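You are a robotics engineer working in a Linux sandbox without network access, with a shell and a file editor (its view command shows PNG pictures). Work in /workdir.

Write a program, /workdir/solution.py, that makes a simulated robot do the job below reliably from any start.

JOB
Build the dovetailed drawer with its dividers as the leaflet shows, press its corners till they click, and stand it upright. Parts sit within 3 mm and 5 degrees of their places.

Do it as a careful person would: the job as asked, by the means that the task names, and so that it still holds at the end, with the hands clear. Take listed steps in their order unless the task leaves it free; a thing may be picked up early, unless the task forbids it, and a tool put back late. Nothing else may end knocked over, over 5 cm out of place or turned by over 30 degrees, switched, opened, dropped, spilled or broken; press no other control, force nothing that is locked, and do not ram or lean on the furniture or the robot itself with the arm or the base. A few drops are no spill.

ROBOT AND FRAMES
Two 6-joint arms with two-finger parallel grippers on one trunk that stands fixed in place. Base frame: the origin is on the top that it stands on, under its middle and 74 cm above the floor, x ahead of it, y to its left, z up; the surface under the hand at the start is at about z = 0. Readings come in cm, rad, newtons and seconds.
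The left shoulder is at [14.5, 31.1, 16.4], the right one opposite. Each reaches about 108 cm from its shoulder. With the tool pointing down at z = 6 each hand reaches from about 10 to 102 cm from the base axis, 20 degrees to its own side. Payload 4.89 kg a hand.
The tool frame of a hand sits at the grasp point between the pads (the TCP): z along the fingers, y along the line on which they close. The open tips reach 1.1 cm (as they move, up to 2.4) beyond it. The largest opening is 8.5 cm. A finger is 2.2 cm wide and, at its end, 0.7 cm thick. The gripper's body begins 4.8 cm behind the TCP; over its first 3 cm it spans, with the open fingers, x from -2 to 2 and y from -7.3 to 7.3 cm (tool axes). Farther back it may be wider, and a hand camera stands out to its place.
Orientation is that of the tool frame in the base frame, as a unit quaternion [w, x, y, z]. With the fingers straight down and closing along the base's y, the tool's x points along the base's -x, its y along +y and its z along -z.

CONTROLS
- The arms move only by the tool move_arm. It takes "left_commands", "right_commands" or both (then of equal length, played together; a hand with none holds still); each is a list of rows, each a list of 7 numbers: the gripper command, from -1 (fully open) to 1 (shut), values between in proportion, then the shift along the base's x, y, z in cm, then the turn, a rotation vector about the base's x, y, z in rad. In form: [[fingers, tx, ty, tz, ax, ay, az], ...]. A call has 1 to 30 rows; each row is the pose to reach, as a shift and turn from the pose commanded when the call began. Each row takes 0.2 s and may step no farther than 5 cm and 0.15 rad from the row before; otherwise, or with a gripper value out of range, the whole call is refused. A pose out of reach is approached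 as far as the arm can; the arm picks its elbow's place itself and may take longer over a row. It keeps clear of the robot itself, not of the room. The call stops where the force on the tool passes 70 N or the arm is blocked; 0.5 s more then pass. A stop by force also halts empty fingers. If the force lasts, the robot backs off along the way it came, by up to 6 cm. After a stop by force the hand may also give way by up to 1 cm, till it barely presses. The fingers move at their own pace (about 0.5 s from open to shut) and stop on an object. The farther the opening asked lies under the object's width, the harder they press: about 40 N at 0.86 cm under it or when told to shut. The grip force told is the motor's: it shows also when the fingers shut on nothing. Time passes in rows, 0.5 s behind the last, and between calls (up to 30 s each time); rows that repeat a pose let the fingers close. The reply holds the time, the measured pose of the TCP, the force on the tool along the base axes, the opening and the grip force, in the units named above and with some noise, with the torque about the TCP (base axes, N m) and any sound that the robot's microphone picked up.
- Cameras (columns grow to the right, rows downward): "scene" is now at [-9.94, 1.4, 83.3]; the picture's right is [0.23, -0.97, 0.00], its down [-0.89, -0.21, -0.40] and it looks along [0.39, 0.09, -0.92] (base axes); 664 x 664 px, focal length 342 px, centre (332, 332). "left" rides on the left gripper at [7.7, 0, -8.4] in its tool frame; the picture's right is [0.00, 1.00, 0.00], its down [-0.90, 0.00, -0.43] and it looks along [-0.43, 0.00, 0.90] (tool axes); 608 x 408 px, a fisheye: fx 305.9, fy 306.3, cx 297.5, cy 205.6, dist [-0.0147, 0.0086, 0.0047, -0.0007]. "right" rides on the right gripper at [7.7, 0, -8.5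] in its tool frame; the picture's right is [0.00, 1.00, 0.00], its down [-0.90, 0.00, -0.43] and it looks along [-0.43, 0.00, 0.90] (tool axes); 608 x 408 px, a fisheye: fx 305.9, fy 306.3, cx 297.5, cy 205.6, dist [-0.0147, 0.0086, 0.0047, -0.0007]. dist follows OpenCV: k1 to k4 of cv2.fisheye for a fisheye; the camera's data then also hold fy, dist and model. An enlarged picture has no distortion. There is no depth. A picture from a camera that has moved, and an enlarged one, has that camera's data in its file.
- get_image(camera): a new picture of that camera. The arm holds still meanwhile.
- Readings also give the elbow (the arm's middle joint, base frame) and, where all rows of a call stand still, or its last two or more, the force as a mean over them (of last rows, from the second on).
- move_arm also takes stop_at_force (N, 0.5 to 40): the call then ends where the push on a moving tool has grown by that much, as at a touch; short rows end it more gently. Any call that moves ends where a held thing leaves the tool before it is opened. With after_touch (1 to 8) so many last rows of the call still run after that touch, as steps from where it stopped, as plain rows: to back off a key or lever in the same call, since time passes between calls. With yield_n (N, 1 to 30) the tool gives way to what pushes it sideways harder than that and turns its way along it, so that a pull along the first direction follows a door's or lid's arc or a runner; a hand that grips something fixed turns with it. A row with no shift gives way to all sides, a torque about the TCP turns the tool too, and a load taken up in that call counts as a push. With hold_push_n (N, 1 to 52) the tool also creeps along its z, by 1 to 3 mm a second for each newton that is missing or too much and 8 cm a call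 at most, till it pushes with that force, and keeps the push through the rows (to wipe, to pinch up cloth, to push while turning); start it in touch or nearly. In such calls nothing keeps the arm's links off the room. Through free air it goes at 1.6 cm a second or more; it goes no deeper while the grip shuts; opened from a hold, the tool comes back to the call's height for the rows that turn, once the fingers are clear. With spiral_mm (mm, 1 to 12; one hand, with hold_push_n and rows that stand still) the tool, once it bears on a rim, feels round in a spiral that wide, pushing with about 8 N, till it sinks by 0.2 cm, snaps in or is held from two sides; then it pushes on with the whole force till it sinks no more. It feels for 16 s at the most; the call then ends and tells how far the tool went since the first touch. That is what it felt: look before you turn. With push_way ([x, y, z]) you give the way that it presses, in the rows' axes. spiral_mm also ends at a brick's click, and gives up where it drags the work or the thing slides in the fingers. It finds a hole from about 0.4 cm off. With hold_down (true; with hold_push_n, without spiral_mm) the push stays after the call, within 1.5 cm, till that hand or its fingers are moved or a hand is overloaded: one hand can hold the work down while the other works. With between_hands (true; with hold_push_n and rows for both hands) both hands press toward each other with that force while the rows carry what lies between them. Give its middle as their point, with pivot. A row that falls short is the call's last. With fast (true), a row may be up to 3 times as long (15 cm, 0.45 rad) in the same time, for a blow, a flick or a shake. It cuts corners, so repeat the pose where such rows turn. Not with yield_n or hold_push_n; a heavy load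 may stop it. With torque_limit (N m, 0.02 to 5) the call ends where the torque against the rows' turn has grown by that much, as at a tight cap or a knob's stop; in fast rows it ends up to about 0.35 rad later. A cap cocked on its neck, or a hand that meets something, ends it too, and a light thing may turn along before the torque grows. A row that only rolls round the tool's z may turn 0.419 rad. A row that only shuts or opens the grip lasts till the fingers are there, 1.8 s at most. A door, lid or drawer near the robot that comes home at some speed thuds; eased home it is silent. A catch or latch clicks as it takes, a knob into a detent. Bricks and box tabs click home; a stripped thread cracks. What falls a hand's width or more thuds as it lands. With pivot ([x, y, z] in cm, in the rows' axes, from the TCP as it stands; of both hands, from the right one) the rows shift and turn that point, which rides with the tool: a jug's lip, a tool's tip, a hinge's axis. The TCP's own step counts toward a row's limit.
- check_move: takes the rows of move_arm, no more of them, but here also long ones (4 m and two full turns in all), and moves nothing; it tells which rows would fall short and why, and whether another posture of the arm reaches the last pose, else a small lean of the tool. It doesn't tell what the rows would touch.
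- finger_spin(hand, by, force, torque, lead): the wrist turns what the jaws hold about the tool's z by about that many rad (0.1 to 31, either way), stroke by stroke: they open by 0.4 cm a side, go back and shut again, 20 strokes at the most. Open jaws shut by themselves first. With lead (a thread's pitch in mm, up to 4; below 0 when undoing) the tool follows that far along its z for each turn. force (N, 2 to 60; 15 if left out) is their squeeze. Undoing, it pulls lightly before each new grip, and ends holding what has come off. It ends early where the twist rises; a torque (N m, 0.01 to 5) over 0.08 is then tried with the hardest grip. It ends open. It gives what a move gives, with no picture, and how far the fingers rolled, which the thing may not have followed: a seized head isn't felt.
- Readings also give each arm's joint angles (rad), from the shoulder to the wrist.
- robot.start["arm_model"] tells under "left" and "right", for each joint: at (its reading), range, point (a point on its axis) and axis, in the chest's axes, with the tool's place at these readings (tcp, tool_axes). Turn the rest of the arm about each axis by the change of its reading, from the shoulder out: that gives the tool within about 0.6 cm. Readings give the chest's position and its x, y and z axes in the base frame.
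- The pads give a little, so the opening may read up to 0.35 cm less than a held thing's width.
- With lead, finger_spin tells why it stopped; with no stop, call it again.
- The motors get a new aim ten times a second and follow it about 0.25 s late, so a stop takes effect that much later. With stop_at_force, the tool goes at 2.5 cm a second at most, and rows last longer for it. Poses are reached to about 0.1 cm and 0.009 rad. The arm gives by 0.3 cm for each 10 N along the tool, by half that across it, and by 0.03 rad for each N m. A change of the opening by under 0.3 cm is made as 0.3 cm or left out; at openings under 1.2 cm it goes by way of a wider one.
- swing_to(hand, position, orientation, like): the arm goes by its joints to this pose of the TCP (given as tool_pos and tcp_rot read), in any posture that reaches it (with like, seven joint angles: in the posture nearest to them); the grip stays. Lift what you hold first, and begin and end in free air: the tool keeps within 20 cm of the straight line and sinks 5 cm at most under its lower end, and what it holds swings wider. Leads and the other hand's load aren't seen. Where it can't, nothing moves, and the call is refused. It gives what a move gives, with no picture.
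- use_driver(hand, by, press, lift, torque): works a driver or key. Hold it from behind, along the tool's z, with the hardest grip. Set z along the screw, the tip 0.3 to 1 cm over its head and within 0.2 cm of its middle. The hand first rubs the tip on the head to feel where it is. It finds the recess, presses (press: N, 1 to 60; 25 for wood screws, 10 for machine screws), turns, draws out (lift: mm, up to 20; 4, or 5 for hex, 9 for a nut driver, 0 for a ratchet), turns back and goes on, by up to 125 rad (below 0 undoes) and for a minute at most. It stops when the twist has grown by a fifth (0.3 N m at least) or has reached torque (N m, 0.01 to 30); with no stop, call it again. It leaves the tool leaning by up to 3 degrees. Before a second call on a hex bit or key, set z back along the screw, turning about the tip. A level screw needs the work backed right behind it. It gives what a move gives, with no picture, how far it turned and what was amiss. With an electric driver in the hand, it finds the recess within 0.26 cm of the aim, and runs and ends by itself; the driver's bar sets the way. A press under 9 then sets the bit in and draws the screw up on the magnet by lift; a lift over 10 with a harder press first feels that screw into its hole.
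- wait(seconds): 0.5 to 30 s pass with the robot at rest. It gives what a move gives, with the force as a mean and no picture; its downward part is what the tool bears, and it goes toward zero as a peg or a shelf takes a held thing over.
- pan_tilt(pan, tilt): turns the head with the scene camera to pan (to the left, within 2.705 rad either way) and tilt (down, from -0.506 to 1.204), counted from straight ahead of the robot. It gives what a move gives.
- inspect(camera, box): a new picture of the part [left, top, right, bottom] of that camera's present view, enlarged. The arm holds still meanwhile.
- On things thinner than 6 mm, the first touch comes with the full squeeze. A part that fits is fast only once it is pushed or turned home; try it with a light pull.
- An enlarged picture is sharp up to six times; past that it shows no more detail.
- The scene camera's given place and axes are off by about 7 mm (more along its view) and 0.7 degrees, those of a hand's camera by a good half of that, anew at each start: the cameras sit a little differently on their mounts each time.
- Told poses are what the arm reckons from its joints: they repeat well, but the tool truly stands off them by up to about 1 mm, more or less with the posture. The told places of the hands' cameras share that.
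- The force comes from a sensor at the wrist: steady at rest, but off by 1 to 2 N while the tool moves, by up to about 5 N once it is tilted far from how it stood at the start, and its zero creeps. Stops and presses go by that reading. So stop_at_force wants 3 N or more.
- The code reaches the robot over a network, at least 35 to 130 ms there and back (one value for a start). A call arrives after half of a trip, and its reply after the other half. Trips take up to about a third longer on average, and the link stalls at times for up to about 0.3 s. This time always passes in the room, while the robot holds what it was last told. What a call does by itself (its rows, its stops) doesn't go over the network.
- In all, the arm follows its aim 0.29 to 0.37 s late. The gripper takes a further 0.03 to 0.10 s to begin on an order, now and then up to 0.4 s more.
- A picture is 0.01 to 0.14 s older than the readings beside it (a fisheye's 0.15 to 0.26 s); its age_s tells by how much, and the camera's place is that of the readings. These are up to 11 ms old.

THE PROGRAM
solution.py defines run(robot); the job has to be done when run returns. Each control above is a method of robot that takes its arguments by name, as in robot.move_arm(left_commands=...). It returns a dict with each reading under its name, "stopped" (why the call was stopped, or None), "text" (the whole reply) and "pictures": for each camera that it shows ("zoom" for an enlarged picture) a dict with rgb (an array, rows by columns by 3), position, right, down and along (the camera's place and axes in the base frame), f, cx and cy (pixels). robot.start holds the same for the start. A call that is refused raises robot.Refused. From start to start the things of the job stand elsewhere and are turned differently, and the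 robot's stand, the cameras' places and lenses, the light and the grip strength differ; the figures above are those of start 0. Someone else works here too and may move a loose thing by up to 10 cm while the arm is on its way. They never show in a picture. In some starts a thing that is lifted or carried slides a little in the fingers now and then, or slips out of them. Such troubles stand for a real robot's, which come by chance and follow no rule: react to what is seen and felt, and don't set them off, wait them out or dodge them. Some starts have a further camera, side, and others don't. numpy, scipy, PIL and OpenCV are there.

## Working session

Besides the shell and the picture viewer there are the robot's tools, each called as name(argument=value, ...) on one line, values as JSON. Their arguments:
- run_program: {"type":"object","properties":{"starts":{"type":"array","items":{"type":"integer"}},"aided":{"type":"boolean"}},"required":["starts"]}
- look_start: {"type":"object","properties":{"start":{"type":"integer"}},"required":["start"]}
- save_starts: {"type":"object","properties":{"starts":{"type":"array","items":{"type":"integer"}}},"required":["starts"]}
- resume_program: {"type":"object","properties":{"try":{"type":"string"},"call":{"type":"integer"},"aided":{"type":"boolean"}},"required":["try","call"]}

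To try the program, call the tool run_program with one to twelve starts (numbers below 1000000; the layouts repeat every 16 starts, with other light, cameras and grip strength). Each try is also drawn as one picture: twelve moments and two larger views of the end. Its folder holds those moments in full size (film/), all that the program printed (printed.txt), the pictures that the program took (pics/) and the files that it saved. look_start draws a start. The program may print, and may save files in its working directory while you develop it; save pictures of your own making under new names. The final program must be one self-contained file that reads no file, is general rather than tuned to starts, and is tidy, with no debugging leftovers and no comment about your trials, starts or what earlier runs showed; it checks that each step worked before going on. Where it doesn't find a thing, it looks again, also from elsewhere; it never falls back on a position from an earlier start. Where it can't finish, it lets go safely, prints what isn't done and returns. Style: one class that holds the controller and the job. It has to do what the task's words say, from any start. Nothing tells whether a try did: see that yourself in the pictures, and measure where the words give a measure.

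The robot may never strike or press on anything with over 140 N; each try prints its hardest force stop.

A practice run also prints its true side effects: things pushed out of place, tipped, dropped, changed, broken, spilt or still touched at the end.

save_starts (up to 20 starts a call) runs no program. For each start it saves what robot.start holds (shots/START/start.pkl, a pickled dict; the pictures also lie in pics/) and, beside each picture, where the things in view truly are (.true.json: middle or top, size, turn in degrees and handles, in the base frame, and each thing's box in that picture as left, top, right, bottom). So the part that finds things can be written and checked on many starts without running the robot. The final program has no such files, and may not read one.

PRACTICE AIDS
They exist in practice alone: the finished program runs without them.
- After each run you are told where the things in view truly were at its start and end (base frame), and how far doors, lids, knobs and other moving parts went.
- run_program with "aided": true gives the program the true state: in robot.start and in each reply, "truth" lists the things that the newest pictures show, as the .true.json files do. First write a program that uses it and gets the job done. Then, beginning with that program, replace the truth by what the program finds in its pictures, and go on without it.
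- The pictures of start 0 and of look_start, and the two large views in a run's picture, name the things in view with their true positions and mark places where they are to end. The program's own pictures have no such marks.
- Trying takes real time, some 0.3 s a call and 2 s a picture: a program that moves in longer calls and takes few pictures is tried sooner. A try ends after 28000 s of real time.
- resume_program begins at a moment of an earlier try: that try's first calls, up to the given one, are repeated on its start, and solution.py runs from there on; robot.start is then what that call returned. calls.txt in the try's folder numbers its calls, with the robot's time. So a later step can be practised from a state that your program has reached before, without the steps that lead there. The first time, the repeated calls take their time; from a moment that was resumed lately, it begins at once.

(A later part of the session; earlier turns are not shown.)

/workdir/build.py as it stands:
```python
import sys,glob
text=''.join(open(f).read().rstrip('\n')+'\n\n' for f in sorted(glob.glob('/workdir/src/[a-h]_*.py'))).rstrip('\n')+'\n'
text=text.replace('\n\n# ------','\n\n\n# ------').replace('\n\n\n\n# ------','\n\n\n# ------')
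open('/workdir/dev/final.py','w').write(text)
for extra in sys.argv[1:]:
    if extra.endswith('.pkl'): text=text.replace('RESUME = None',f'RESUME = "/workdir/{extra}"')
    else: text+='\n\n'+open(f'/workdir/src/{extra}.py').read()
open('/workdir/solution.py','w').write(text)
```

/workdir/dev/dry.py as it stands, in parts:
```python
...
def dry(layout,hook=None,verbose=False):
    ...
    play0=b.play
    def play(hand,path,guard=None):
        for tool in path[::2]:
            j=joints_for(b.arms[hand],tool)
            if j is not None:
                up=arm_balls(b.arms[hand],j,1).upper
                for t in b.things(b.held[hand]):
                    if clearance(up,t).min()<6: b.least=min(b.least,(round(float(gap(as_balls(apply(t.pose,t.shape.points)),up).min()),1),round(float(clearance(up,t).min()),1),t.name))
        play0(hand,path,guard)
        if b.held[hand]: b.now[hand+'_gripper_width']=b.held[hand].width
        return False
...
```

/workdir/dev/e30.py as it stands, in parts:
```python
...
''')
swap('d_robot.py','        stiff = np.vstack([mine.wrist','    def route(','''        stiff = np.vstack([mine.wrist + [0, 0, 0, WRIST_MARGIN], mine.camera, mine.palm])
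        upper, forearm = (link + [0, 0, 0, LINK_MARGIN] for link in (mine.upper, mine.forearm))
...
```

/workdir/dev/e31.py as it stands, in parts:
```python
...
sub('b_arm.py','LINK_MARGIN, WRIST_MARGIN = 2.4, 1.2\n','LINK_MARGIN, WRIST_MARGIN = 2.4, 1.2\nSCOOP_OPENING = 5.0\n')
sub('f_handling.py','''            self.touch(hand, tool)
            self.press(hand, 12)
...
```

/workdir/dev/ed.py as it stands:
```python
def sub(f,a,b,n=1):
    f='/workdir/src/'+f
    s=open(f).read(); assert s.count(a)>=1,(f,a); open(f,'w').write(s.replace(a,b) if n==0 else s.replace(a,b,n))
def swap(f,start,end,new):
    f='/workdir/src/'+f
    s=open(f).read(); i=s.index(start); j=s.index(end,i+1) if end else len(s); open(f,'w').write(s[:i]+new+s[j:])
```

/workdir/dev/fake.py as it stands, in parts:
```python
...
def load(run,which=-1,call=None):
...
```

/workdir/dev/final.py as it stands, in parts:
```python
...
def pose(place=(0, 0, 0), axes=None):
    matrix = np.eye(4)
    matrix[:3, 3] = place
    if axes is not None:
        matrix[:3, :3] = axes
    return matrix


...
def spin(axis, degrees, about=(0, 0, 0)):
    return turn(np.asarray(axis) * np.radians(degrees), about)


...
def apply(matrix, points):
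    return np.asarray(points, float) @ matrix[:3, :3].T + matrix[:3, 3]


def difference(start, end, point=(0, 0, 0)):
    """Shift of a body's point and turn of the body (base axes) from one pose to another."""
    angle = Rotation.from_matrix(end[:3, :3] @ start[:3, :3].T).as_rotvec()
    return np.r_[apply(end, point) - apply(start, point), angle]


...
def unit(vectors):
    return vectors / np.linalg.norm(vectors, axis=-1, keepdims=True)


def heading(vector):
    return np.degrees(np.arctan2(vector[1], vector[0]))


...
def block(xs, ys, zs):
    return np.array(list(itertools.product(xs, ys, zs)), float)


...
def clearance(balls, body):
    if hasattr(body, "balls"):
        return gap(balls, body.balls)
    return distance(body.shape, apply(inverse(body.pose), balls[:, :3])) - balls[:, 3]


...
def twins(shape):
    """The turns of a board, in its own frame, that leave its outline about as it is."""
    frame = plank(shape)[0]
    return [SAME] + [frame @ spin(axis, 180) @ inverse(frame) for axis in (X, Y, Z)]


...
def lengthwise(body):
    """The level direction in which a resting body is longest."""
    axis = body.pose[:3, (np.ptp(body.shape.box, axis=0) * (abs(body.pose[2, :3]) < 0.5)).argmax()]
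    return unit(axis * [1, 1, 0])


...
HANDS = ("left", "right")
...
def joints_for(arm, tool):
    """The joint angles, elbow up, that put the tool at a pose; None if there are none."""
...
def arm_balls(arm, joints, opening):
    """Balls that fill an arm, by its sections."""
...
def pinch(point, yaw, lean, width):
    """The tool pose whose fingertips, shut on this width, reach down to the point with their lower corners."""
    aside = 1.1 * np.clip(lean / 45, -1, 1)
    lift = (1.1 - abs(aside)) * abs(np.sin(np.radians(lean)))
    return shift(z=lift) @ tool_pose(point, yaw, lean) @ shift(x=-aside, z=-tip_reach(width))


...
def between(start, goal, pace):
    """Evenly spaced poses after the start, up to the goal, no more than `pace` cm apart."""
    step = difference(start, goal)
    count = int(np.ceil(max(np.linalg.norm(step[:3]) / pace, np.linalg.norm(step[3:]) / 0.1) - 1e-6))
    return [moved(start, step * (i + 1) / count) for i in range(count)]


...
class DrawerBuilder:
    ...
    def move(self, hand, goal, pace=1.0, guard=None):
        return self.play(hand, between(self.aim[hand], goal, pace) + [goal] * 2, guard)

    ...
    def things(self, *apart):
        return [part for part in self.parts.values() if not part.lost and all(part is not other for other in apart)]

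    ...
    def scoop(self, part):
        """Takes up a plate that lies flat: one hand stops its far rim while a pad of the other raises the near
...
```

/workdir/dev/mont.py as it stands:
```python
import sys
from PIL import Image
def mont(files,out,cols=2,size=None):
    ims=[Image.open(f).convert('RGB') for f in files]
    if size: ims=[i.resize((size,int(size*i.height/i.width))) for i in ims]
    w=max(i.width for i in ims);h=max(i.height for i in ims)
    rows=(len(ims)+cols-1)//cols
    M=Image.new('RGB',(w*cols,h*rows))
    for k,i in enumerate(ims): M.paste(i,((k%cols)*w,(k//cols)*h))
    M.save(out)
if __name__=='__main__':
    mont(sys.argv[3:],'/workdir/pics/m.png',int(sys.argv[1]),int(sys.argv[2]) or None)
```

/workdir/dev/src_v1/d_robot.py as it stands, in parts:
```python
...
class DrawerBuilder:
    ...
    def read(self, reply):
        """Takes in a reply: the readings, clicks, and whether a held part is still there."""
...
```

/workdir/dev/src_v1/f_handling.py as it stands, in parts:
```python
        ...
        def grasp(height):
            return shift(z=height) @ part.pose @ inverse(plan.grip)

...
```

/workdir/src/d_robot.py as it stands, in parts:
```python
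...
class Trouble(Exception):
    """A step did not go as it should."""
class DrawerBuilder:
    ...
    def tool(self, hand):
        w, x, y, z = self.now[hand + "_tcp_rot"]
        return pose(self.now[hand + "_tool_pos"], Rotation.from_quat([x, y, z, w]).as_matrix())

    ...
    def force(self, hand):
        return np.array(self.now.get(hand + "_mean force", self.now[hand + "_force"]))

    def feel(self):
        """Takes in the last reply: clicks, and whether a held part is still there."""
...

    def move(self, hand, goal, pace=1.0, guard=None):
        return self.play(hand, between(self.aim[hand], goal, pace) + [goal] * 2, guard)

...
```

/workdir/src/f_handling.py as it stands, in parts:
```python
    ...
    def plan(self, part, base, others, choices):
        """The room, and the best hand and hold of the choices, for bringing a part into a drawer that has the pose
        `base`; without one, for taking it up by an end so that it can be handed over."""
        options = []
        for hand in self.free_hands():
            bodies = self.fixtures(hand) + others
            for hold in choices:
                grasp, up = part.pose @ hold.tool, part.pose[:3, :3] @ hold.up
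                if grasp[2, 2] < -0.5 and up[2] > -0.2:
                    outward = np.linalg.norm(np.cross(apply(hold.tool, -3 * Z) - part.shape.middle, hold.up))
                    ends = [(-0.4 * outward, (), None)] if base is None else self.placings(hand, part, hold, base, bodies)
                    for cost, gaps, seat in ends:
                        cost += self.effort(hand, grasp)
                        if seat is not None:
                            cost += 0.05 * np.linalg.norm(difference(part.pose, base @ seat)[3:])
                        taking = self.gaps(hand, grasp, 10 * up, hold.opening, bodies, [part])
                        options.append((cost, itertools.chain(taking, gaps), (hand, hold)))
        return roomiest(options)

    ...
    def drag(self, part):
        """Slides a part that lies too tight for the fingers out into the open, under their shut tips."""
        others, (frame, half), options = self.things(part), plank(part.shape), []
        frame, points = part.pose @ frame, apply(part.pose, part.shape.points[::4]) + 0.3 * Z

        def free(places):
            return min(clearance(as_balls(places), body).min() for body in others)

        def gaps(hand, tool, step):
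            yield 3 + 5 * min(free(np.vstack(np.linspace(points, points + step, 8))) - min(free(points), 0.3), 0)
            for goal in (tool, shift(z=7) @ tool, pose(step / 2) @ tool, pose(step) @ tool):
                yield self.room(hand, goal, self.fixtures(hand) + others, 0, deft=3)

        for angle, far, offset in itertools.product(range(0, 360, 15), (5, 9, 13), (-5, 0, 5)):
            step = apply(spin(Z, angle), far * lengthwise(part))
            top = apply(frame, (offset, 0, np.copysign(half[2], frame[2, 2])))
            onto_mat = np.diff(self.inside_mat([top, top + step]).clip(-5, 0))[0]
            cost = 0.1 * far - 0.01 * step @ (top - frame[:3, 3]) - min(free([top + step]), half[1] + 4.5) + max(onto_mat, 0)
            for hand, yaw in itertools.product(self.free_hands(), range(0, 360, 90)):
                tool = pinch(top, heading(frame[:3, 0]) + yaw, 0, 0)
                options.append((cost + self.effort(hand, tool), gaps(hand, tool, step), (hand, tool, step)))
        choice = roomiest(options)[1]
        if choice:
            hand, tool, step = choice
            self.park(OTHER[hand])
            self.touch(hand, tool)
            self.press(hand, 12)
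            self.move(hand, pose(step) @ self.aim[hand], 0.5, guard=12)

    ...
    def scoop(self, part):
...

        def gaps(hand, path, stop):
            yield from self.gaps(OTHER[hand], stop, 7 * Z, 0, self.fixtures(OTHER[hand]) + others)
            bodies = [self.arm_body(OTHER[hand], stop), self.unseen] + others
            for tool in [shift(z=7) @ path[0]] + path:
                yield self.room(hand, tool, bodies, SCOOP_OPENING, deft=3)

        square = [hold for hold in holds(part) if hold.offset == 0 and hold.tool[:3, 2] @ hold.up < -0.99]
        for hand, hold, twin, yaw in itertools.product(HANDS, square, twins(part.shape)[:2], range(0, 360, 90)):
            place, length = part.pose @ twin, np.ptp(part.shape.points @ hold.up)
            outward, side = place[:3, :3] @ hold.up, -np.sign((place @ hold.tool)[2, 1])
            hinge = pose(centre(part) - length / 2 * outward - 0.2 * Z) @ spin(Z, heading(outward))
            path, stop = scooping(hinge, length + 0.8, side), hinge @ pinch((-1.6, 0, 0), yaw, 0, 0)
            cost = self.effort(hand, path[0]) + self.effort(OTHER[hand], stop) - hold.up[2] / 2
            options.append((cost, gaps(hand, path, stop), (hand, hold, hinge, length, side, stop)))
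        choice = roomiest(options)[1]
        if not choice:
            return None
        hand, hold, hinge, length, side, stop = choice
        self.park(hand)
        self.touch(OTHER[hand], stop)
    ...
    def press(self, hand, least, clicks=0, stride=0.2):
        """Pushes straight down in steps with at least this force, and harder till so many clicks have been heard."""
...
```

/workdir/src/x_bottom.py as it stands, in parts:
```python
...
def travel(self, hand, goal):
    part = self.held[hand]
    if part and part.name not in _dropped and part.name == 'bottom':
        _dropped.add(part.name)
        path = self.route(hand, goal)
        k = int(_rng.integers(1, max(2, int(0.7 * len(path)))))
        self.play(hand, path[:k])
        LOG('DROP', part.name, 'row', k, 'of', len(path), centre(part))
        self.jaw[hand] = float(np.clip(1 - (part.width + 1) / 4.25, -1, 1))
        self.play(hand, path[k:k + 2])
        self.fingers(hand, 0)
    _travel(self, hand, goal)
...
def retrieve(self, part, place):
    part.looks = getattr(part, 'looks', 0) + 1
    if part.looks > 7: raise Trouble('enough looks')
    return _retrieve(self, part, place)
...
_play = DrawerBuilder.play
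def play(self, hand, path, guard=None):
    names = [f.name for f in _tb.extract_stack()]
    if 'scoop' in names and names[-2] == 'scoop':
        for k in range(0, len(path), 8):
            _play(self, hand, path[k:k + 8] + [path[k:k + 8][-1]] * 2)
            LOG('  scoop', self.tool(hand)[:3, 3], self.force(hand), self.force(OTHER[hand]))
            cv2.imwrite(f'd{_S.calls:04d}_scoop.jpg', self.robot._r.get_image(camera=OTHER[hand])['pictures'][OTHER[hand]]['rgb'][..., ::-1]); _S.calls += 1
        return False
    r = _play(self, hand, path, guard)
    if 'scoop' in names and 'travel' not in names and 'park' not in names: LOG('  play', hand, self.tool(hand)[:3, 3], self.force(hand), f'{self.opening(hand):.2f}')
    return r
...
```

View /workdir/pics/m.png

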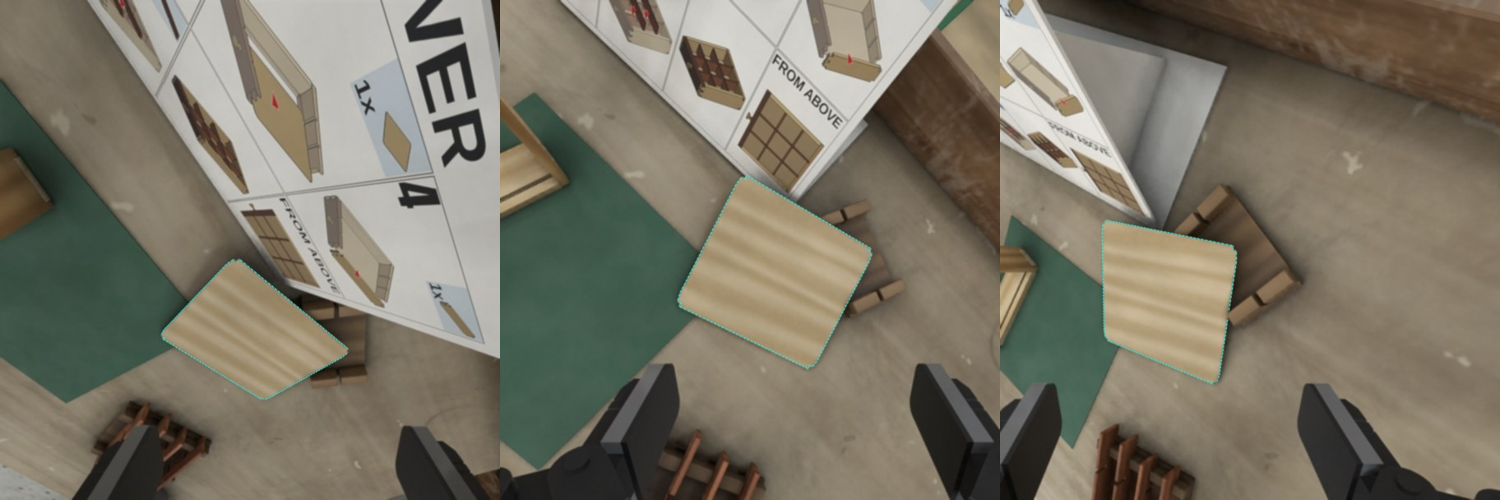

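```bash
cd /workdir/dev && cat > t24.py <<'EOF'
from fake import *
import final,sys
sys.modules['solution']=final
def loadout(run,call):
    state,name,views,true=pickle.load(open(f'/workdir/runs/{run}/out_{call:04d}.pkl','rb'))
    b=load(run,0); play=b.play; vars(b).update(state); b.play=play
    return b,b.parts[name]
if __name__=='__main__':
    b,p=loadout(sys.argv[1],int(sys.argv[2]))
    old=final.roomiest
    def spy(options):
        options=[(c,list(g),ch) for c,g,ch in options]
        for c,g,ch in sorted(options,key=lambda o:-min(o[1]))[:12]: print(round(c,2),np.array(g),ch[0],round(heading(ch[2][:3,0])),ch[4])
        raise SystemExit
    final.roomiest=spy
    b.scoop(p)
EOF
python3 t24.py 048_start81 178
```

```text
0.49 [-0.23  4.01  6.94  3.82  5.22  7.    7.58  7.58  7.58] right -73 1.0
1.22 [-0.23  6.97  6.94  3.82  5.22  7.    7.58  7.58  7.58] right -73 1.0
1.09 [-0.23  6.97  4.9   3.39  3.35  6.11  7.58  7.58  2.76] right -73 1.0
0.36 [-0.23  6.97  6.94  3.82  5.22  7.    7.58  7.58  7.58] right -73 1.0
0.56 [-0.23  4.01  6.94  3.82  5.22  7.    7.58  7.58  7.58] right -73 -1.0
1.3 [-0.23  6.97  6.94  3.82  5.22  7.    7.58  7.58  7.58] right -73 -1.0
1.17 [-0.23  6.97  4.9   3.39  3.35  6.11  7.58  7.58  2.76] right -73 -1.0
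0.43 [-0.23  6.97  6.94  3.82  5.22  7.    7.58  7.58  7.58] right -73 -1.0
0.56 [-0.23  4.01  6.94  3.82  5.22  7.    7.58  7.58  7.58] right -73 -1.0
1.3 [-0.23  6.97  6.94  3.82  5.22  7.    7.58  7.58  7.58] right -73 -1.0
1.17 [-0.23  6.97  4.9   3.39  3.35  6.11  7.58  7.58  2.76] right -73 -1.0
0.43 [-0.23  6.97  6.94  3.82  5.22  7.    7.58  7.58  7.58] right -73 -1.0
```

```bash
cd /workdir/dev && cat > t25.py <<'EOF'
from t24 import *
b,p=loadout('048_start81',178)
for yaw in (0,):
  for lean in (0,20,-20):
    T=pinch((41.5,-8.7,0.2),yaw,lean,0); A=arm_balls(b.arms['left'],joints_for(b.arms['left'],T),0)
    print(lean,{k:{t.name:round(float(clearance(v,t).min()),1) for t in b.things(p) if clearance(v,t).min()<6} for k,v in vars(A).items()})
EOF
python3 t25.py
```

```text
0 {'base': {'right side': 4.8}, 'upper': {}, 'forearm': {'drawer': 2.1}, 'wrist': {'drawer': 3.7}, 'camera': {}, 'palm': {}, 'fingers': {}}
20 {'base': {'right side': 4.8}, 'upper': {}, 'forearm': {'drawer': -0.5}, 'wrist': {'drawer': 1.1}, 'camera': {}, 'palm': {}, 'fingers': {}}
-20 {'base': {'right side': 4.8}, 'upper': {}, 'forearm': {'drawer': 4.8}, 'wrist': {'drawer': 5.4}, 'camera': {}, 'palm': {}, 'fingers': {}}
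```

```bash
cd /workdir/dev && cat > e32.py <<'EOF'
from ed import *
sub('f_handling.py','''        for hand, hold, twin, yaw in itertools.product(HANDS, square, twins(part.shape)[:2], range(0, 360, 90)):
''','''        stops = [pinch((-1.6, 0, 0), yaw, lean, 0) for yaw in range(0, 360, 90) for lean in (0, 25, -25)]
        stops = [stop for stop in stops if stop[0, 2] < 0.01]
        for hand, hold, twin, stop in itertools.product(HANDS, square, twins(part.shape)[:2], stops):
''')
sub('f_handling.py','hinge @ pinch((-1.6, 0, 0), yaw, 0, 0)','hinge @ stop')
sub('f_handling.py','''            self.press(hand, 12)
            self.move(hand, pose(step) @ self.aim[hand], 0.5, guard=12)''','''            self.press(hand, 8)
            self.move(hand, pose(step) @ self.aim[hand], 0.5, guard=22)''')
EOF
python3 e32.py; cd ..; python3 build.py x_debug x_bottom runs/047_start81/state_0120.pkl
```

```text
(no output)
```

resume_program(try="047_start81", call=120)

```text
start 81: the program ran to its end; ended at 833 s after 158 calls; force stops 0; side effects: none; picture: runs/049_start81/film.png
truly, at the start (base frame, cm): left drawer side middle [30.3, -2.9, 0.7], turned 150.0 degrees; drawer bottom middle [60.8, -25.2, 9.9], turned 69.0 degrees; long divider middle [21.0, -24.7, 2.9], turned 19.0 degrees; short divider middle [23.4, -31.9, 2.9], turned 19.0 degrees; long divider middle [22.2, -28.3, 2.9], turned 19.0 degrees; short divider middle [24.6, -35.5, 2.9], turned 19.0 degrees; drawer front middle [21.7, 22.0, 1.5], turned -93.0 degrees; drawer back middle [37.2, 33.0, 0.5], turned -90.0 degrees; right drawer side middle [29.7, 46.4, 0.5], turned 166.0 degrees; bottom holder middle [60.6, -25.1, 1.7], turned -21.0 degrees; drawer leaflet middle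 [66.7, 7.1, 13.3], turned -88.0 degrees; carpenter pencil middle [70.0, 42.0, 0.4], turned 75.0 degrees; board holder middle [22.8, -30.1, 1.4], turned -71.0 degrees
truly, at the end (base frame, cm): left drawer side middle [32.1, 9.9, 0.7], turned -10.0 degrees; drawer bottom middle [55.9, -17.7, 2.9], turned 96.0 degrees; long divider middle [21.0, -24.7, 2.9], turned 19.0 degrees; short divider middle [23.4, -31.9, 2.9], turned 19.0 degrees; long divider middle [22.2, -28.3, 2.9], turned 19.0 degrees; short divider middle [24.6, -35.5, 2.9], turned 19.0 degrees; drawer front middle [21.6, 11.8, 9.7], turned -10.0 degrees; drawer back middle [41.9, 8.1, 9.7], turned -10.0 degrees; right drawer side middle [29.7, 46.4, 0.5], turned 166.0 degrees
348 s: the bottom slipped out of the fingers
407 s: there is no room to take the bottom
456 s: there is no room to take the bottom
514 s: there is no room to take the bottom
589 s: there is no room to take the bottom
658 s: there is no room to take the bottom
732 s: there is no room to take the bottom
808 s: there is no room to take the bottom
812 s: enough looks
816 s: enough looks
819 s: enough looks
823 s: enough looks
Not done: fit the bottom; fit the right side; press the corners; stand the drawer upright; fit the first long divider; fit the second long divider; fit the first short divider; fit the second short divider; check the drawer; make the corners click
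```

```bash
cd /workdir && cut -c1-200 runs/049_start81/log.txt | grep -v -E "vantage|reply None" | head -34; f=$(ls runs/049_start81/*out_bottom*_1.jpg | head -6); python3 dev/mont.py 3 400 $f
```

```text
[120 t314 c0] STEP fit_in bottom rss 83
[126 t331 c1] spot right bottom [ 61.   -25.24   9.85] x-111.3 y-21.3 up[-0.   -0.01  1.  ] share 0.67 seen 128
[128 t334 c1] spot right bottom [ 60.74 -25.22   9.85] x-111.3 y-21.3 up[-0.01 -0.01  1.  ] share 0.74 seen 157
[131 t340 c1] clasp right bottom hold w0.4 o0 lean 0 at [ 60.81 -25.43  18.16] along [-0.01  0.01 -1.  ] opening 0.40 force [ 0.38 -0.51  1.11]
[132 t344 c1] fetched bottom by right width 0.40 along [-0.01  0.01 -1.  ] place [31.97  8.36 17.96] along [ 0. -0. -1.]
[133 t345 c2] DROP bottom row 3 of 61 [ 56.66 -20.52  21.02]
[134 t345 c2]    reply thud | 
[135 t348 c2] TROUBLE the bottom slipped out of the fingers < feel < play < play < fingers < travel < fit_in < attempt < persist
[142 t360 c8] pick_out bottom views 3 [ 55.67 -17.09   4.44] x-80.8 y8.8 up[ 0.   -0.87  0.5 ] merit 0.92 ok True TRUE []
[158 t400 c8] pressed (8,) force [-1.82 -1.17 10.5 ] clicks 2 z 5.51 
[159 t407 c8] dragged bottom {'left': array([34., 60., 35.]), 'right': array([ 43.34, -20.86,   5.03])}
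[159 t407 c8] TROUBLE there is no room to take the bottom < pick_up < fetch < fit_in < attempt < persist < persist
[167 t425 c15] pick_out bottom views 3 [ 56.1  -17.45   2.98] x-82.3 y7.0 up[ 0.   -0.94  0.33] merit 0.97 ok True TRUE []
[174 t449 c15] pressed (8,) force [-1.85 -1.32 10.12] clicks 2 z 5.67 
[175 t456 c15] dragged bottom {'left': array([34., 60., 35.]), 'right': array([ 43.82, -20.77,   5.32])}
[175 t456 c15] TROUBLE there is no room to take the bottom < pick_up < fetch < fit_in < attempt < persist < persist
[183 t474 c23] pick_out bottom views 3 [ 55.96 -17.72   2.95] x-83.5 y5.7 up[ 0.   -0.95  0.32] merit 0.96 ok True TRUE []
[192 t508 c23] pressed (8,) force [-2.19  2.23  9.38] clicks 2 z 5.61 
[193 t514 c23] dragged bottom {'left': array([ 43.51, -20.74,   5.11]), 'right': array([ 34., -60.,  35.])}
[193 t514 c23] TROUBLE there is no room to take the bottom < pick_up < fetch < fit_in < attempt < persist < persist
[203 t546 c32] pick_out bottom views 3 [ 55.96 -17.76   2.89] x-83.6 y5.6 up[ 0.   -0.95  0.32] merit 0.97 ok True TRUE []
[212 t583 c32] pressed (8,) force [-0.11  2.08 11.28] clicks 2 z 5.64 
[213 t589 c32] dragged bottom {'left': array([ 43.63, -20.77,   5.03]), 'right': array([ 34., -60.,  35.])}
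[213 t589 c32] TROUBLE there is no room to take the bottom < pick_up < fetch < fit_in < attempt < persist < persist
[223 t620 c39] pick_out bottom views 3 [ 55.96 -17.77   2.9 ] x-83.6 y5.9 up[ 0.   -0.95  0.32] merit 0.97 ok True TRUE []
[231 t651 c40] pressed (8,) force [-2.77  2.32  9.47] clicks 2 z 5.89 
[232 t658 c40] dragged bottom {'left': array([ 43.56, -20.8 ,   5.37]), 'right': array([ 34., -60.,  35.])}
[232 t658 c40] TROUBLE there is no room to take the bottom < pick_up < fetch < fit_in < attempt < persist < persist
[242 t691 c47] pick_out bottom views 3 [ 55.97 -17.8    2.92] x-83.6 y5.6 up[ 0.   -0.95  0.32] merit 0.97 ok True TRUE []
[250 t726 c47] pressed (8,) force [-2.17  2.25  9.66] clicks 2 z 5.58 
[251 t732 c47] dragged bottom {'left': array([ 43.53, -20.82,   5.08]), 'right': array([ 34., -60.,  35.])}
[251 t732 c47] TROUBLE there is no room to take the bottom < pick_up < fetch < fit_in < attempt < persist < persist
[261 t763 c54] pick_out bottom views 3 [ 55.97 -17.8    2.93] x-83.6 y5.5 up[ 0.01 -0.95  0.32] merit 0.97 ok True TRUE []
[271 t802 c55] pressed (8,) force [-1.98  2.28 10.23] clicks 2 z 5.90 
```

View /workdir/pics/m.png

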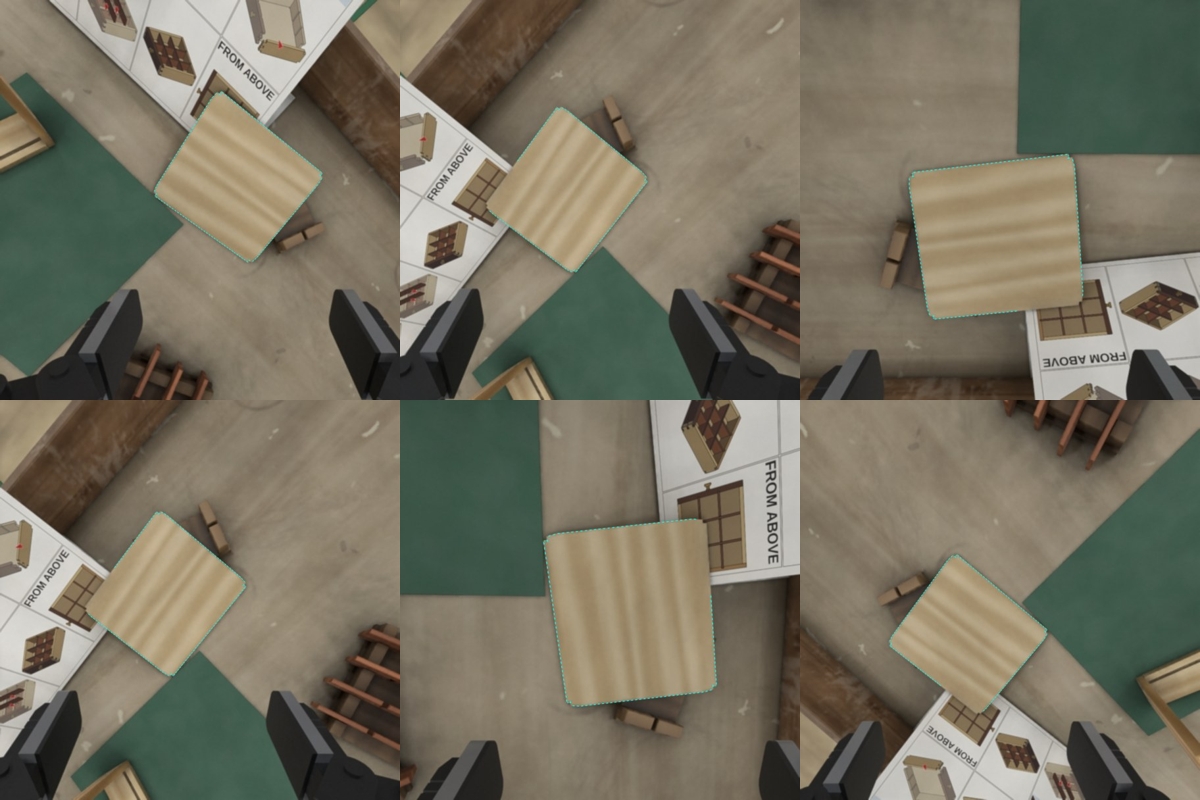

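```bash
cd /workdir/dev && cat > e33.py <<'EOF'
from ed import *
sub('f_handling.py','''        for angle, far, offset in itertools.product(range(0, 360, 15), (5, 9, 13), (-5, 0, 5)):
            step = apply(spin(Z, angle), far * lengthwise(part))
            top = apply(frame, (offset, 0, np.copysign(half[2], frame[2, 2])))
''','''        tops = apply(frame, block((-5, 0, 5), (-5, 0, 5) if half[1] > 7 else [0], [np.copysign(half[2], frame[2, 2])]))
        for angle, far, top in itertools.product(range(0, 360, 15), (5, 9, 13), tops):
            step = apply(spin(Z, angle), far * lengthwise(part))
''')
sub('f_handling.py','''            cost = 0.1 * far - 0.01 * step @ (top - frame[:3, 3]) - min(free([top + step]), half[1] + 4.5) + max(onto_mat, 0)
''','''            cost = 0.1 * far + 0.3 * top[2] - 0.01 * step @ (top - frame[:3, 3]) + max(onto_mat, 0)
            cost -= min(free([frame[:3, 3] + step]), half[1] + 4.5)
''')
sub('f_handling.py','''            self.press(hand, 8)
            self.move(hand, pose(step) @ self.aim[hand], 0.5, guard=22)''','''            self.play(hand, [self.aim[hand]] * 3 + between(self.aim[hand], pose(step) @ self.aim[hand], 0.3), push=8)''')
swap('d_robot.py','    def play(','    def move(','''    def play(self, hand, path, guard=None, push=None):
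        """Runs the tool through the poses, bearing down with `push` newtons if given; True if a touch of `guard`
        newtons ended that early."""
        options = {"stop_at_force": guard} if guard else {"hold_push_n": push} if push else {}
        for k in range(0, len(path), 28):
            stretch, start = path[k:k + 28], path[k - 1] if k else self.aim[hand]
            rows = [[self.jaw[hand]] + difference(start, tool).tolist() for tool in stretch]
            self.now = self.robot.move_arm(**{hand + "_commands": rows}, **options)
            miss = difference(stretch[-1], self.tool(hand))
            give = 0.05 * np.linalg.norm(self.force(hand))
            short = np.linalg.norm(miss[:3]) > 0.4 + give or np.linalg.norm(miss[3:]) > 0.03 + 0.1 * give
            stopped = self.now["stopped"]
            self.aim[hand] = self.tool(hand) if stopped or short or push else stretch[-1]
            self.feel()
            if guard and stopped:
                return True
            if stopped or short and not push:
                raise Trouble(f"the {hand} arm did not get through ({stopped or 'out of reach'})")
        return False

''')
EOF
python3 e33.py; cd ..; sed -i 's/^def play(self, hand, path, guard=None):/def play(self, hand, path, guard=None, push=None):/; s/    r = _play(self, hand, path, guard)/    r = _play(self, hand, path, guard, push)/' src/x_bottom.py; sed -i 's/def play(hand,path,guard=None)/def play(hand,path,guard=None,push=None)/' dev/fake.py dev/dry.py; python3 build.py x_debug x_bottom runs/047_start81/state_0120.pkl
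```

```text
(no output)
```

resume_program(try="047_start81", call=120)

```text
start 81: the program ran to its end; ended at 729 s after 119 calls; force stops 0; side effects: none; picture: runs/050_start81/film.png
truly, at the start (base frame, cm): left drawer side middle [30.3, -2.9, 0.7], turned 150.0 degrees; drawer bottom middle [60.8, -25.2, 9.9], turned 69.0 degrees; long divider middle [21.0, -24.7, 2.9], turned 19.0 degrees; short divider middle [23.4, -31.9, 2.9], turned 19.0 degrees; long divider middle [22.2, -28.3, 2.9], turned 19.0 degrees; short divider middle [24.6, -35.5, 2.9], turned 19.0 degrees; drawer front middle [21.7, 22.0, 1.5], turned -93.0 degrees; drawer back middle [37.2, 33.0, 0.5], turned -90.0 degrees; right drawer side middle [29.7, 46.4, 0.5], turned 166.0 degrees; bottom holder middle [60.6, -25.1, 1.7], turned -21.0 degrees; drawer leaflet middle [66.7, 7.1, 13.3], turned -88.0 degrees; carpenter pencil middle [70.0, 42.0, 0.4], turned 75.0 degrees; board holder middle [22.8, -30.1, 1.4], turned -71.0 degrees
truly, at the end (base frame, cm): left drawer side middle [32.1, 9.9, 0.7], turned -10.0 degrees; drawer bottom middle [56.4, -18.3, 3.2], turned 101.0 degrees; long divider middle [21.0, -24.7, 2.9], turned 19.0 degrees; short divider middle [23.4, -31.9, 2.9], turned 19.0 degrees; long divider middle [22.2, -28.3, 2.9], turned 19.0 degrees; short divider middle [24.6, -35.5, 2.9], turned 19.0 degrees; drawer front middle [21.6, 11.8, 9.7], turned -10.0 degrees; drawer back middle [41.9, 8.1, 9.7], turned -10.0 degrees; right drawer side middle [29.7, 46.4, 0.5], turned 166.0 degrees
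347 s: the bottom slipped out of the fingers
392 s: there is no room to take the bottom
441 s: there is no room to take the bottom
498 s: there is no room to take the bottom
502 s: the left arm did not get through (out of reach)
574 s: there is no room to take the bottom
578 s: the left arm did not get through (out of reach)
602 s: the right arm did not get through (out of reach)
641 s: there is no room to take the bottom
703 s: there is no room to take the bottom
707 s: the left arm did not get through (out of reach)
707 s: enough looks
710 s: enough looks
714 s: enough looks
718 s: enough looks
Not done: fit the bottom; fit the right side; press the corners; stand the drawer upright; fit the first long divider; fit the second long divider; fit the first short divider; fit the second short divider; check the drawer; make the corners click
```

```bash
cd /workdir && cut -c1-200 runs/050_start81/log.txt | grep -v -E "vantage" | sed -n 7,40p
```

```text
[134 t345 c2]    reply thud | 
[135 t347 c2] TROUBLE the bottom slipped out of the fingers < feel < play < play < fingers < travel < fit_in < attempt < persist
[142 t359 c7] pick_out bottom views 3 [ 56.16 -17.92   4.47] x-76.8 y12.9 up[ 0.   -0.87  0.5 ] merit 0.94 ok True TRUE []
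[147 t379 c8]    reply None | row 8 (right hand): the force on the tool changed by as much as was asked; the comma
[149 t392 c8] dragged bottom {'left': array([34., 60., 35.]), 'right': array([ 40.15, -23.48,   2.36])}
[149 t392 c8] TROUBLE there is no room to take the bottom < pick_up < fetch < fit_in < attempt < persist < persist
[157 t410 c14] pick_out bottom views 3 [ 56.17 -17.92   4.43] x-76.8 y12.8 up[ 0.   -0.87  0.5 ] merit 0.96 ok True TRUE []
[162 t428 c15]    reply None | row 6 (right hand): the force on the tool changed by as much as was asked; the comma
[164 t441 c15] dragged bottom {'left': array([34., 60., 35.]), 'right': array([ 40.1 , -23.41,   2.37])}
[164 t441 c15] TROUBLE there is no room to take the bottom < pick_up < fetch < fit_in < attempt < persist < persist
[172 t459 c20] pick_out bottom views 3 [ 56.2  -17.92   4.4 ] x-76.9 y12.7 up[ 0.   -0.87  0.49] merit 0.95 ok True TRUE []
[178 t485 c21]    reply None | row 5 (left hand): the force on the tool changed by as much as was asked; the comman
[180 t498 c21] dragged bottom {'left': array([ 40.26, -23.45,   2.41]), 'right': array([ 34., -60.,  35.])}
[180 t498 c21] TROUBLE there is no room to take the bottom < pick_up < fetch < fit_in < attempt < persist < persist
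[181 t502 c21] TROUBLE the left arm did not get through (out of reach) < play < play < move < back_off < recover < attempt < persist
[191 t536 c28] pick_out bottom views 3 [ 56.29 -18.03   4.1 ] x-77.3 y12.3 up[ 0.   -0.89  0.45] merit 0.95 ok True TRUE []
[196 t562 c29]    reply None | row 6 (left hand): the force on the tool changed by as much as was asked; the comman
[198 t574 c29] dragged bottom {'left': array([ 39.39, -21.98,   2.41]), 'right': array([ 34., -60.,  35.])}
[198 t574 c29] TROUBLE there is no room to take the bottom < pick_up < fetch < fit_in < attempt < persist < persist
[199 t578 c29] TROUBLE the left arm did not get through (out of reach) < play < play < move < back_off < recover < attempt < persist
[211 t615 c37] pick_out bottom views 3 [ 56.44 -18.21   3.5 ] x-78.2 y11.2 up[ 0.   -0.92  0.39] merit 0.96 ok True TRUE []
[215 t628 c38]    reply None | row 7 (right hand): the force on the tool changed by as much as was asked; the comma
[217 t641 c38] dragged bottom {'left': array([34., 60., 35.]), 'right': array([ 40.39, -26.73,   2.36])}
[217 t641 c38] TROUBLE there is no room to take the bottom < pick_up < fetch < fit_in < attempt < persist < persist
[226 t665 c45] pick_out bottom views 3 [ 56.45 -18.22   3.48] x-78.4 y11.2 up[ 0.   -0.92  0.38] merit 0.97 ok True TRUE []
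[231 t690 c45]    reply None | row 8 (left hand): the force on the tool changed by as much as was asked; the comman
[233 t703 c45] dragged bottom {'left': array([ 40.38, -26.7 ,   2.43]), 'right': array([ 34., -60.,  35.])}
[233 t703 c45] TROUBLE there is no room to take the bottom < pick_up < fetch < fit_in < attempt < persist < persist
[234 t707 c45] TROUBLE the left arm did not get through (out of reach) < play < play < move < back_off < recover < attempt < persist
[234 t707 c45] TROUBLE enough looks < retrieve < find < pick_up < fetch < fit_in < attempt < persist
[235 t710 c45] TROUBLE enough looks < retrieve < find < pick_up < fetch < fit_in < attempt < persist
[236 t714 c45] TROUBLE enough looks < retrieve < find < pick_up < fetch < fit_in < attempt < persist
[237 t718 c45] TROUBLE enough looks < retrieve < find < pick_up < fetch < fit_in < attempt < persist
[237 t718 c45] STEP let_go rss 290
```

View /workdir/runs/050_start81/film.png

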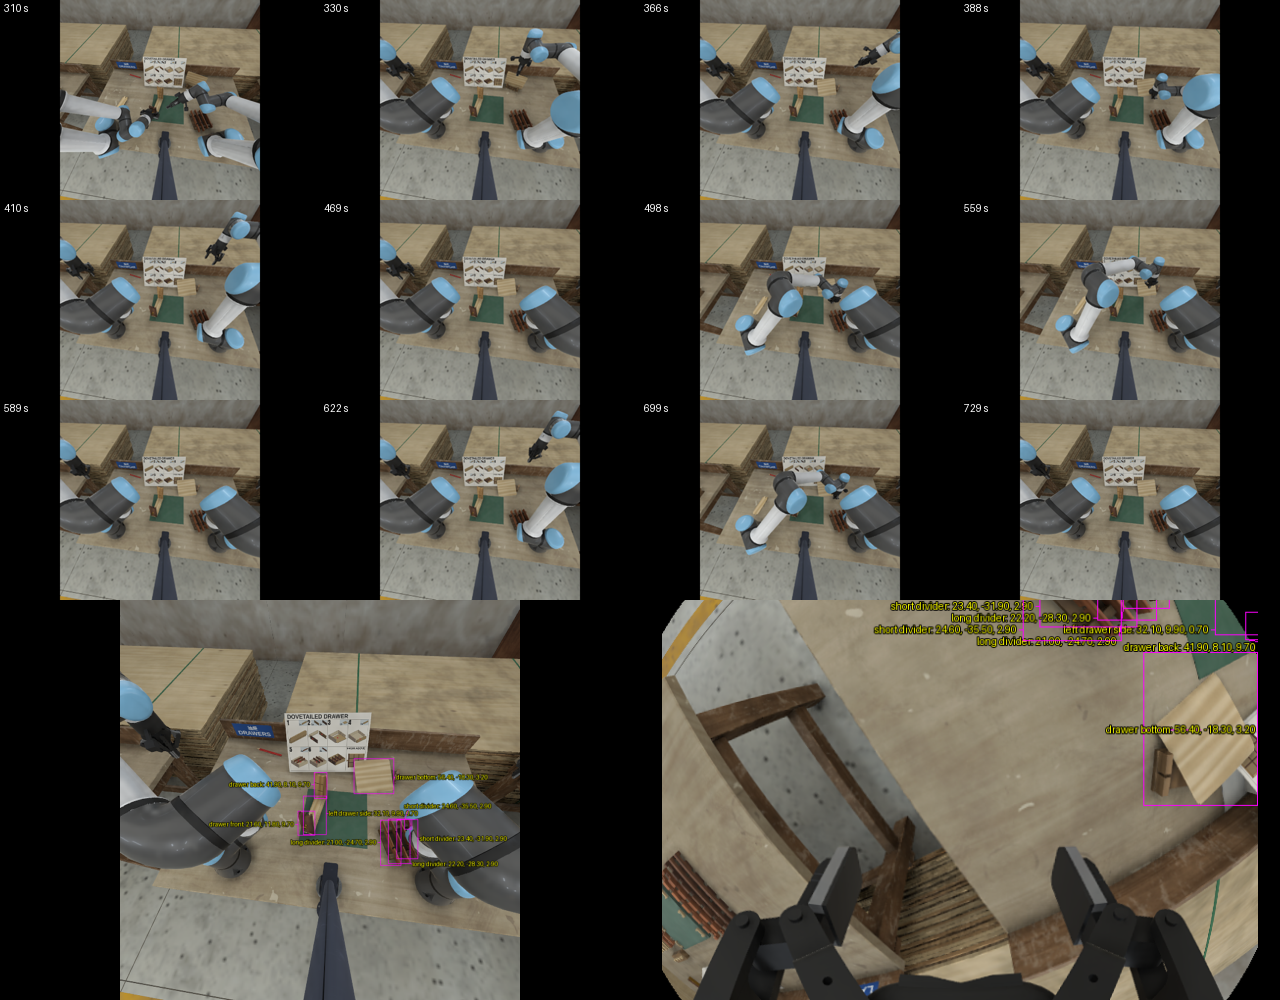

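```bash
cd /workdir && for d in runs/04[0-3]_* runs/047_*; do grep -q DROP $d/log.txt && continue; grep -B4 -A3 "slipped out" $d/log.txt | grep -E "clasp|slipped|pick_out|reply|fetched" | cut -c1-175 | sed "s|^|${d#runs/} |"; done 2>/dev/null | head -90
```

```text
041_start19 [119 t286 c54] TROUBLE the bottom slipped out of the fingers < read < play < move < fetch < fit_in < persist
041_start19 [246 t568 c82]    reply None | stopped in row 7 (right hand): the held thing left the tool; the commanded pose is now the measured one
041_start19 [246 t570 c82] TROUBLE the first long divider slipped out of the fingers < read < play < move < fetch < fit_in < persist
041_start23 [91 t219 c48] fetched front by left width 5.59 along [-0.71  0.01 -0.71] place [20.63  9.11 11.76] along [ 0.71 -0.   -0.71]
041_start23 [92 t219 c49]    reply None | stopped in row 4 (left hand): the held thing left the tool; the commanded pose is now the measured one
041_start23 [92 t220 c49] TROUBLE the front slipped out of the fingers < read < play < travel < fit_in < persist < build < run
041_start24 [66 t182 c43] fetched back by left width 5.59 along [-0.71  0.04 -0.7 ] place [36.69 -4.8  10.28] along [ 0.66 -0.24 -0.71]
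041_start24 [67 t182 c43]    reply None | stopped in row 25 (left hand): the held thing left the tool; the commanded pose is now the measured one
041_start24 [67 t188 c43] TROUBLE the back slipped out of the fingers < read < play < travel < fit_in < persist < build < run
041_start25 [170 t425 c67] fetched right side by left width 5.62 along [-0.01 -0.01 -1.  ] place [31.75 17.93 20.27] along [ 0.01  0.   -1.  ]
041_start25 [171 t425 c67]    reply thud | stopped in row 6 (left hand): the held thing left the tool; the commanded pose is now the measured one
041_start25 [171 t427 c67] TROUBLE the right side slipped out of the fingers < read < play < travel < fit_in < persist < build < run
042_start44 [109 t301 c50] clasp left front hold w5.6 o0 lean 45 at [31.17 11.63  2.29] along [-0.7   0.11 -0.71] opening 5.62 force [-0.04 -0.57  2.11]
042_start44 [110 t301 c50]    reply None | row 6 (left hand): the held thing left the tool; the commanded p
042_start44 [110 t302 c50] TROUBLE the front slipped out of the fingers < read < play < move < pick_up < fetch < fit_in < persist
042_start44 [125 t361 c81] clasp left front hold w5.6 o1.5 lean 45 at [29.48 11.57  2.29] along [-0.69  0.11 -0.71] opening 5.62 force [-0.12 -0.18  2.53]
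042_start44 [126 t364 c81] fetched front by left width 5.62 along [-0.69  0.11 -0.71] place [22.8   0.09  8.72] along [ 0.7   0.   -0.71]
042_start44 [127 t364 c81]    reply thud | row 21 (left hand): the held thing left the tool; the commanded 
042_start44 [127 t369 c81] TROUBLE the front slipped out of the fingers < read < play < travel < travel < fit_in < persist < persist
047_start84 [256 t616 c62] clasp right first long divider hold w0.6 o0 lean 0 at [ 21.37 -11.51   5.47] along [-0.    0.01 -1.  ] opening 0.60 force [-0.4   0.01  0.6 ]
047_start84 [257 t616 c62]    reply None | row 10 (right hand): the held thing left the tool; the commanded pose is now the mea
047_start84 [257 t618 c62] TROUBLE the first long divider slipped out of the fingers < feel < play < move < pick_up < fetch < fit_in < attempt
047_start85 [105 t308 c45] clasp left front hold w5.6 o1.5 lean 45 at [34.92 16.75  2.27] along [-0.71 -0.01 -0.7 ] opening 5.60 force [-0.38 -0.55  0.64]
047_start85 [106 t311 c45] fetched front by left width 5.60 along [-0.71 -0.01 -0.7 ] place [17.89  6.1  11.81] along [ 0.69 -0.13 -0.71]
047_start85 [107 t311 c45]    reply None | row 4 (left hand): the held thing left the tool; the commanded pose is now the measu
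047_start85 [107 t312 c45] TROUBLE the front slipped out of the fingers < feel < play < travel < fit_in < fit_walls < attempt < persist
047_start87 [169 t418 c50] clasp left right side hold w5.6 o0 lean 0 at [36.41 51.56  2.17] along [-0. -0. -1.] opening 5.61 force [-0.28 -0.48  1.51]
047_start87 [170 t421 c50] fetched right side by left width 5.61 along [-0. -0. -1.] place [29.79  9.08 20.3 ] along [-0. -0. -1.]
047_start87 [171 t421 c50]    reply thud | row 19 (left hand): the held thing left the tool; the commanded pose is now the meas
047_start87 [171 t426 c50] TROUBLE the right side slipped out of the fingers < feel < play < travel < fit_in < attempt < persist < build
047_start87 [263 t632 c69] clasp right first long divider hold w0.6 o0 lean 0 at [ 18.49 -18.3    5.61] along [-0.01 -0.   -1.  ] opening 0.60 force [-0.63 -0.46  0.74]
047_start87 [264 t632 c69]    reply None | row 10 (right hand): the held thing left the tool; the commanded pose is now the mea
047_start87 [264 t634 c69] TROUBLE the first long divider slipped out of the fingers < feel < play < move < pick_up < fetch < fit_in < attempt
047_start87 [356 t843 c95] clasp right first short divider hold w0.6 o0 lean 30 at [ 19.8  -25.87   5.72] along [-0.49 -0.05 -0.87] opening 0.60 force [-1.24 -0.88  1.87]
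047_start87 [357 t846 c95] fetched first short divider by right width 0.60 along [-0.49 -0.05 -0.87] place [24.94 -2.59  6.43] along [ 0.08  0.48 -0.87]
047_start87 [358 t846 c95]    reply None | row 9 (right hand): the held thing left the tool; the commanded pose is now the meas
047_start87 [358 t848 c95] TROUBLE the first short divider slipped out of the fingers < feel < play < travel < fit_in < attempt < persist < build
047_start89 [64 t184 c38] clasp left back hold w5.6 o0 lean 45 at [32.47 41.53  2.28] along [-0.71  0.05 -0.7 ] opening 5.61 force [-3.87 -0.91 -2.87]
047_start89 [65 t187 c38] fetched back by left width 5.61 along [-0.71  0.05 -0.7 ] place [38.02 12.9  10.35] along [ 0.71 -0.   -0.71]
047_start89 [66 t187 c38]    reply None | row 13 (left hand): the held thing left the tool; the commanded pose is now the meas
047_start89 [66 t190 c38] TROUBLE the back slipped out of the fingers < feel < play < travel < fit_in < fit_walls < attempt < persist
```

```bash
cd /workdir/dev && cat > e34.py <<'EOF'
from ed import *
old=open('/workdir/dev/src_v2/d_robot.py').read()
swap('d_robot.py','    def play(','    def move(',old[old.index('    def play('):old.index('    def move(')])
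sub('f_handling.py','''            self.play(hand, [self.aim[hand]] * 3 + between(self.aim[hand], pose(step) @ self.aim[hand], 0.3), push=8)''','''            self.press(hand, 10)
            self.move(hand, pose(step) @ self.aim[hand], 0.5, guard=22)''')
sub('f_handling.py','''            cost -= min(free([frame[:3, 3] + step]), half[1] + 4.5)
''','''            cost -= min(free([frame[:3, 3] + step]), half[1] + 4.5)
            # Too steeply downhill, the fingertips would slide off.
            cost += 100 * max(0.77 - abs(unit(0.5 * unit(step) - Z) @ frame[:3, 2]), 0)
''')
sub('f_handling.py','if grasp[2, 2] < -0.5 and up[2] > -0.2:','if grasp[2, 2] < -0.1 and up[2] > -0.2:')
EOF
python3 e34.py; cd ..; sed -i 's/^def play(self, hand, path, guard=None, push=None):/def play(self, hand, path, guard=None):/; s/    r = _play(self, hand, path, guard, push)/    r = _play(self, hand, path, guard)/; s/k = int(_rng.integers(1, max(2, int(0.7 \* len(path)))))/k = int(_rng.integers(1, min(len(path), 22)))/; s/if part.looks > 7:/if part.looks > 4:/' src/x_bottom.py; python3 build.py x_debug x_bottom; grep -n "k = int" src/x_bottom.py
```

```text
12:        k = int(_rng.integers(1, min(len(path), 22)))
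```

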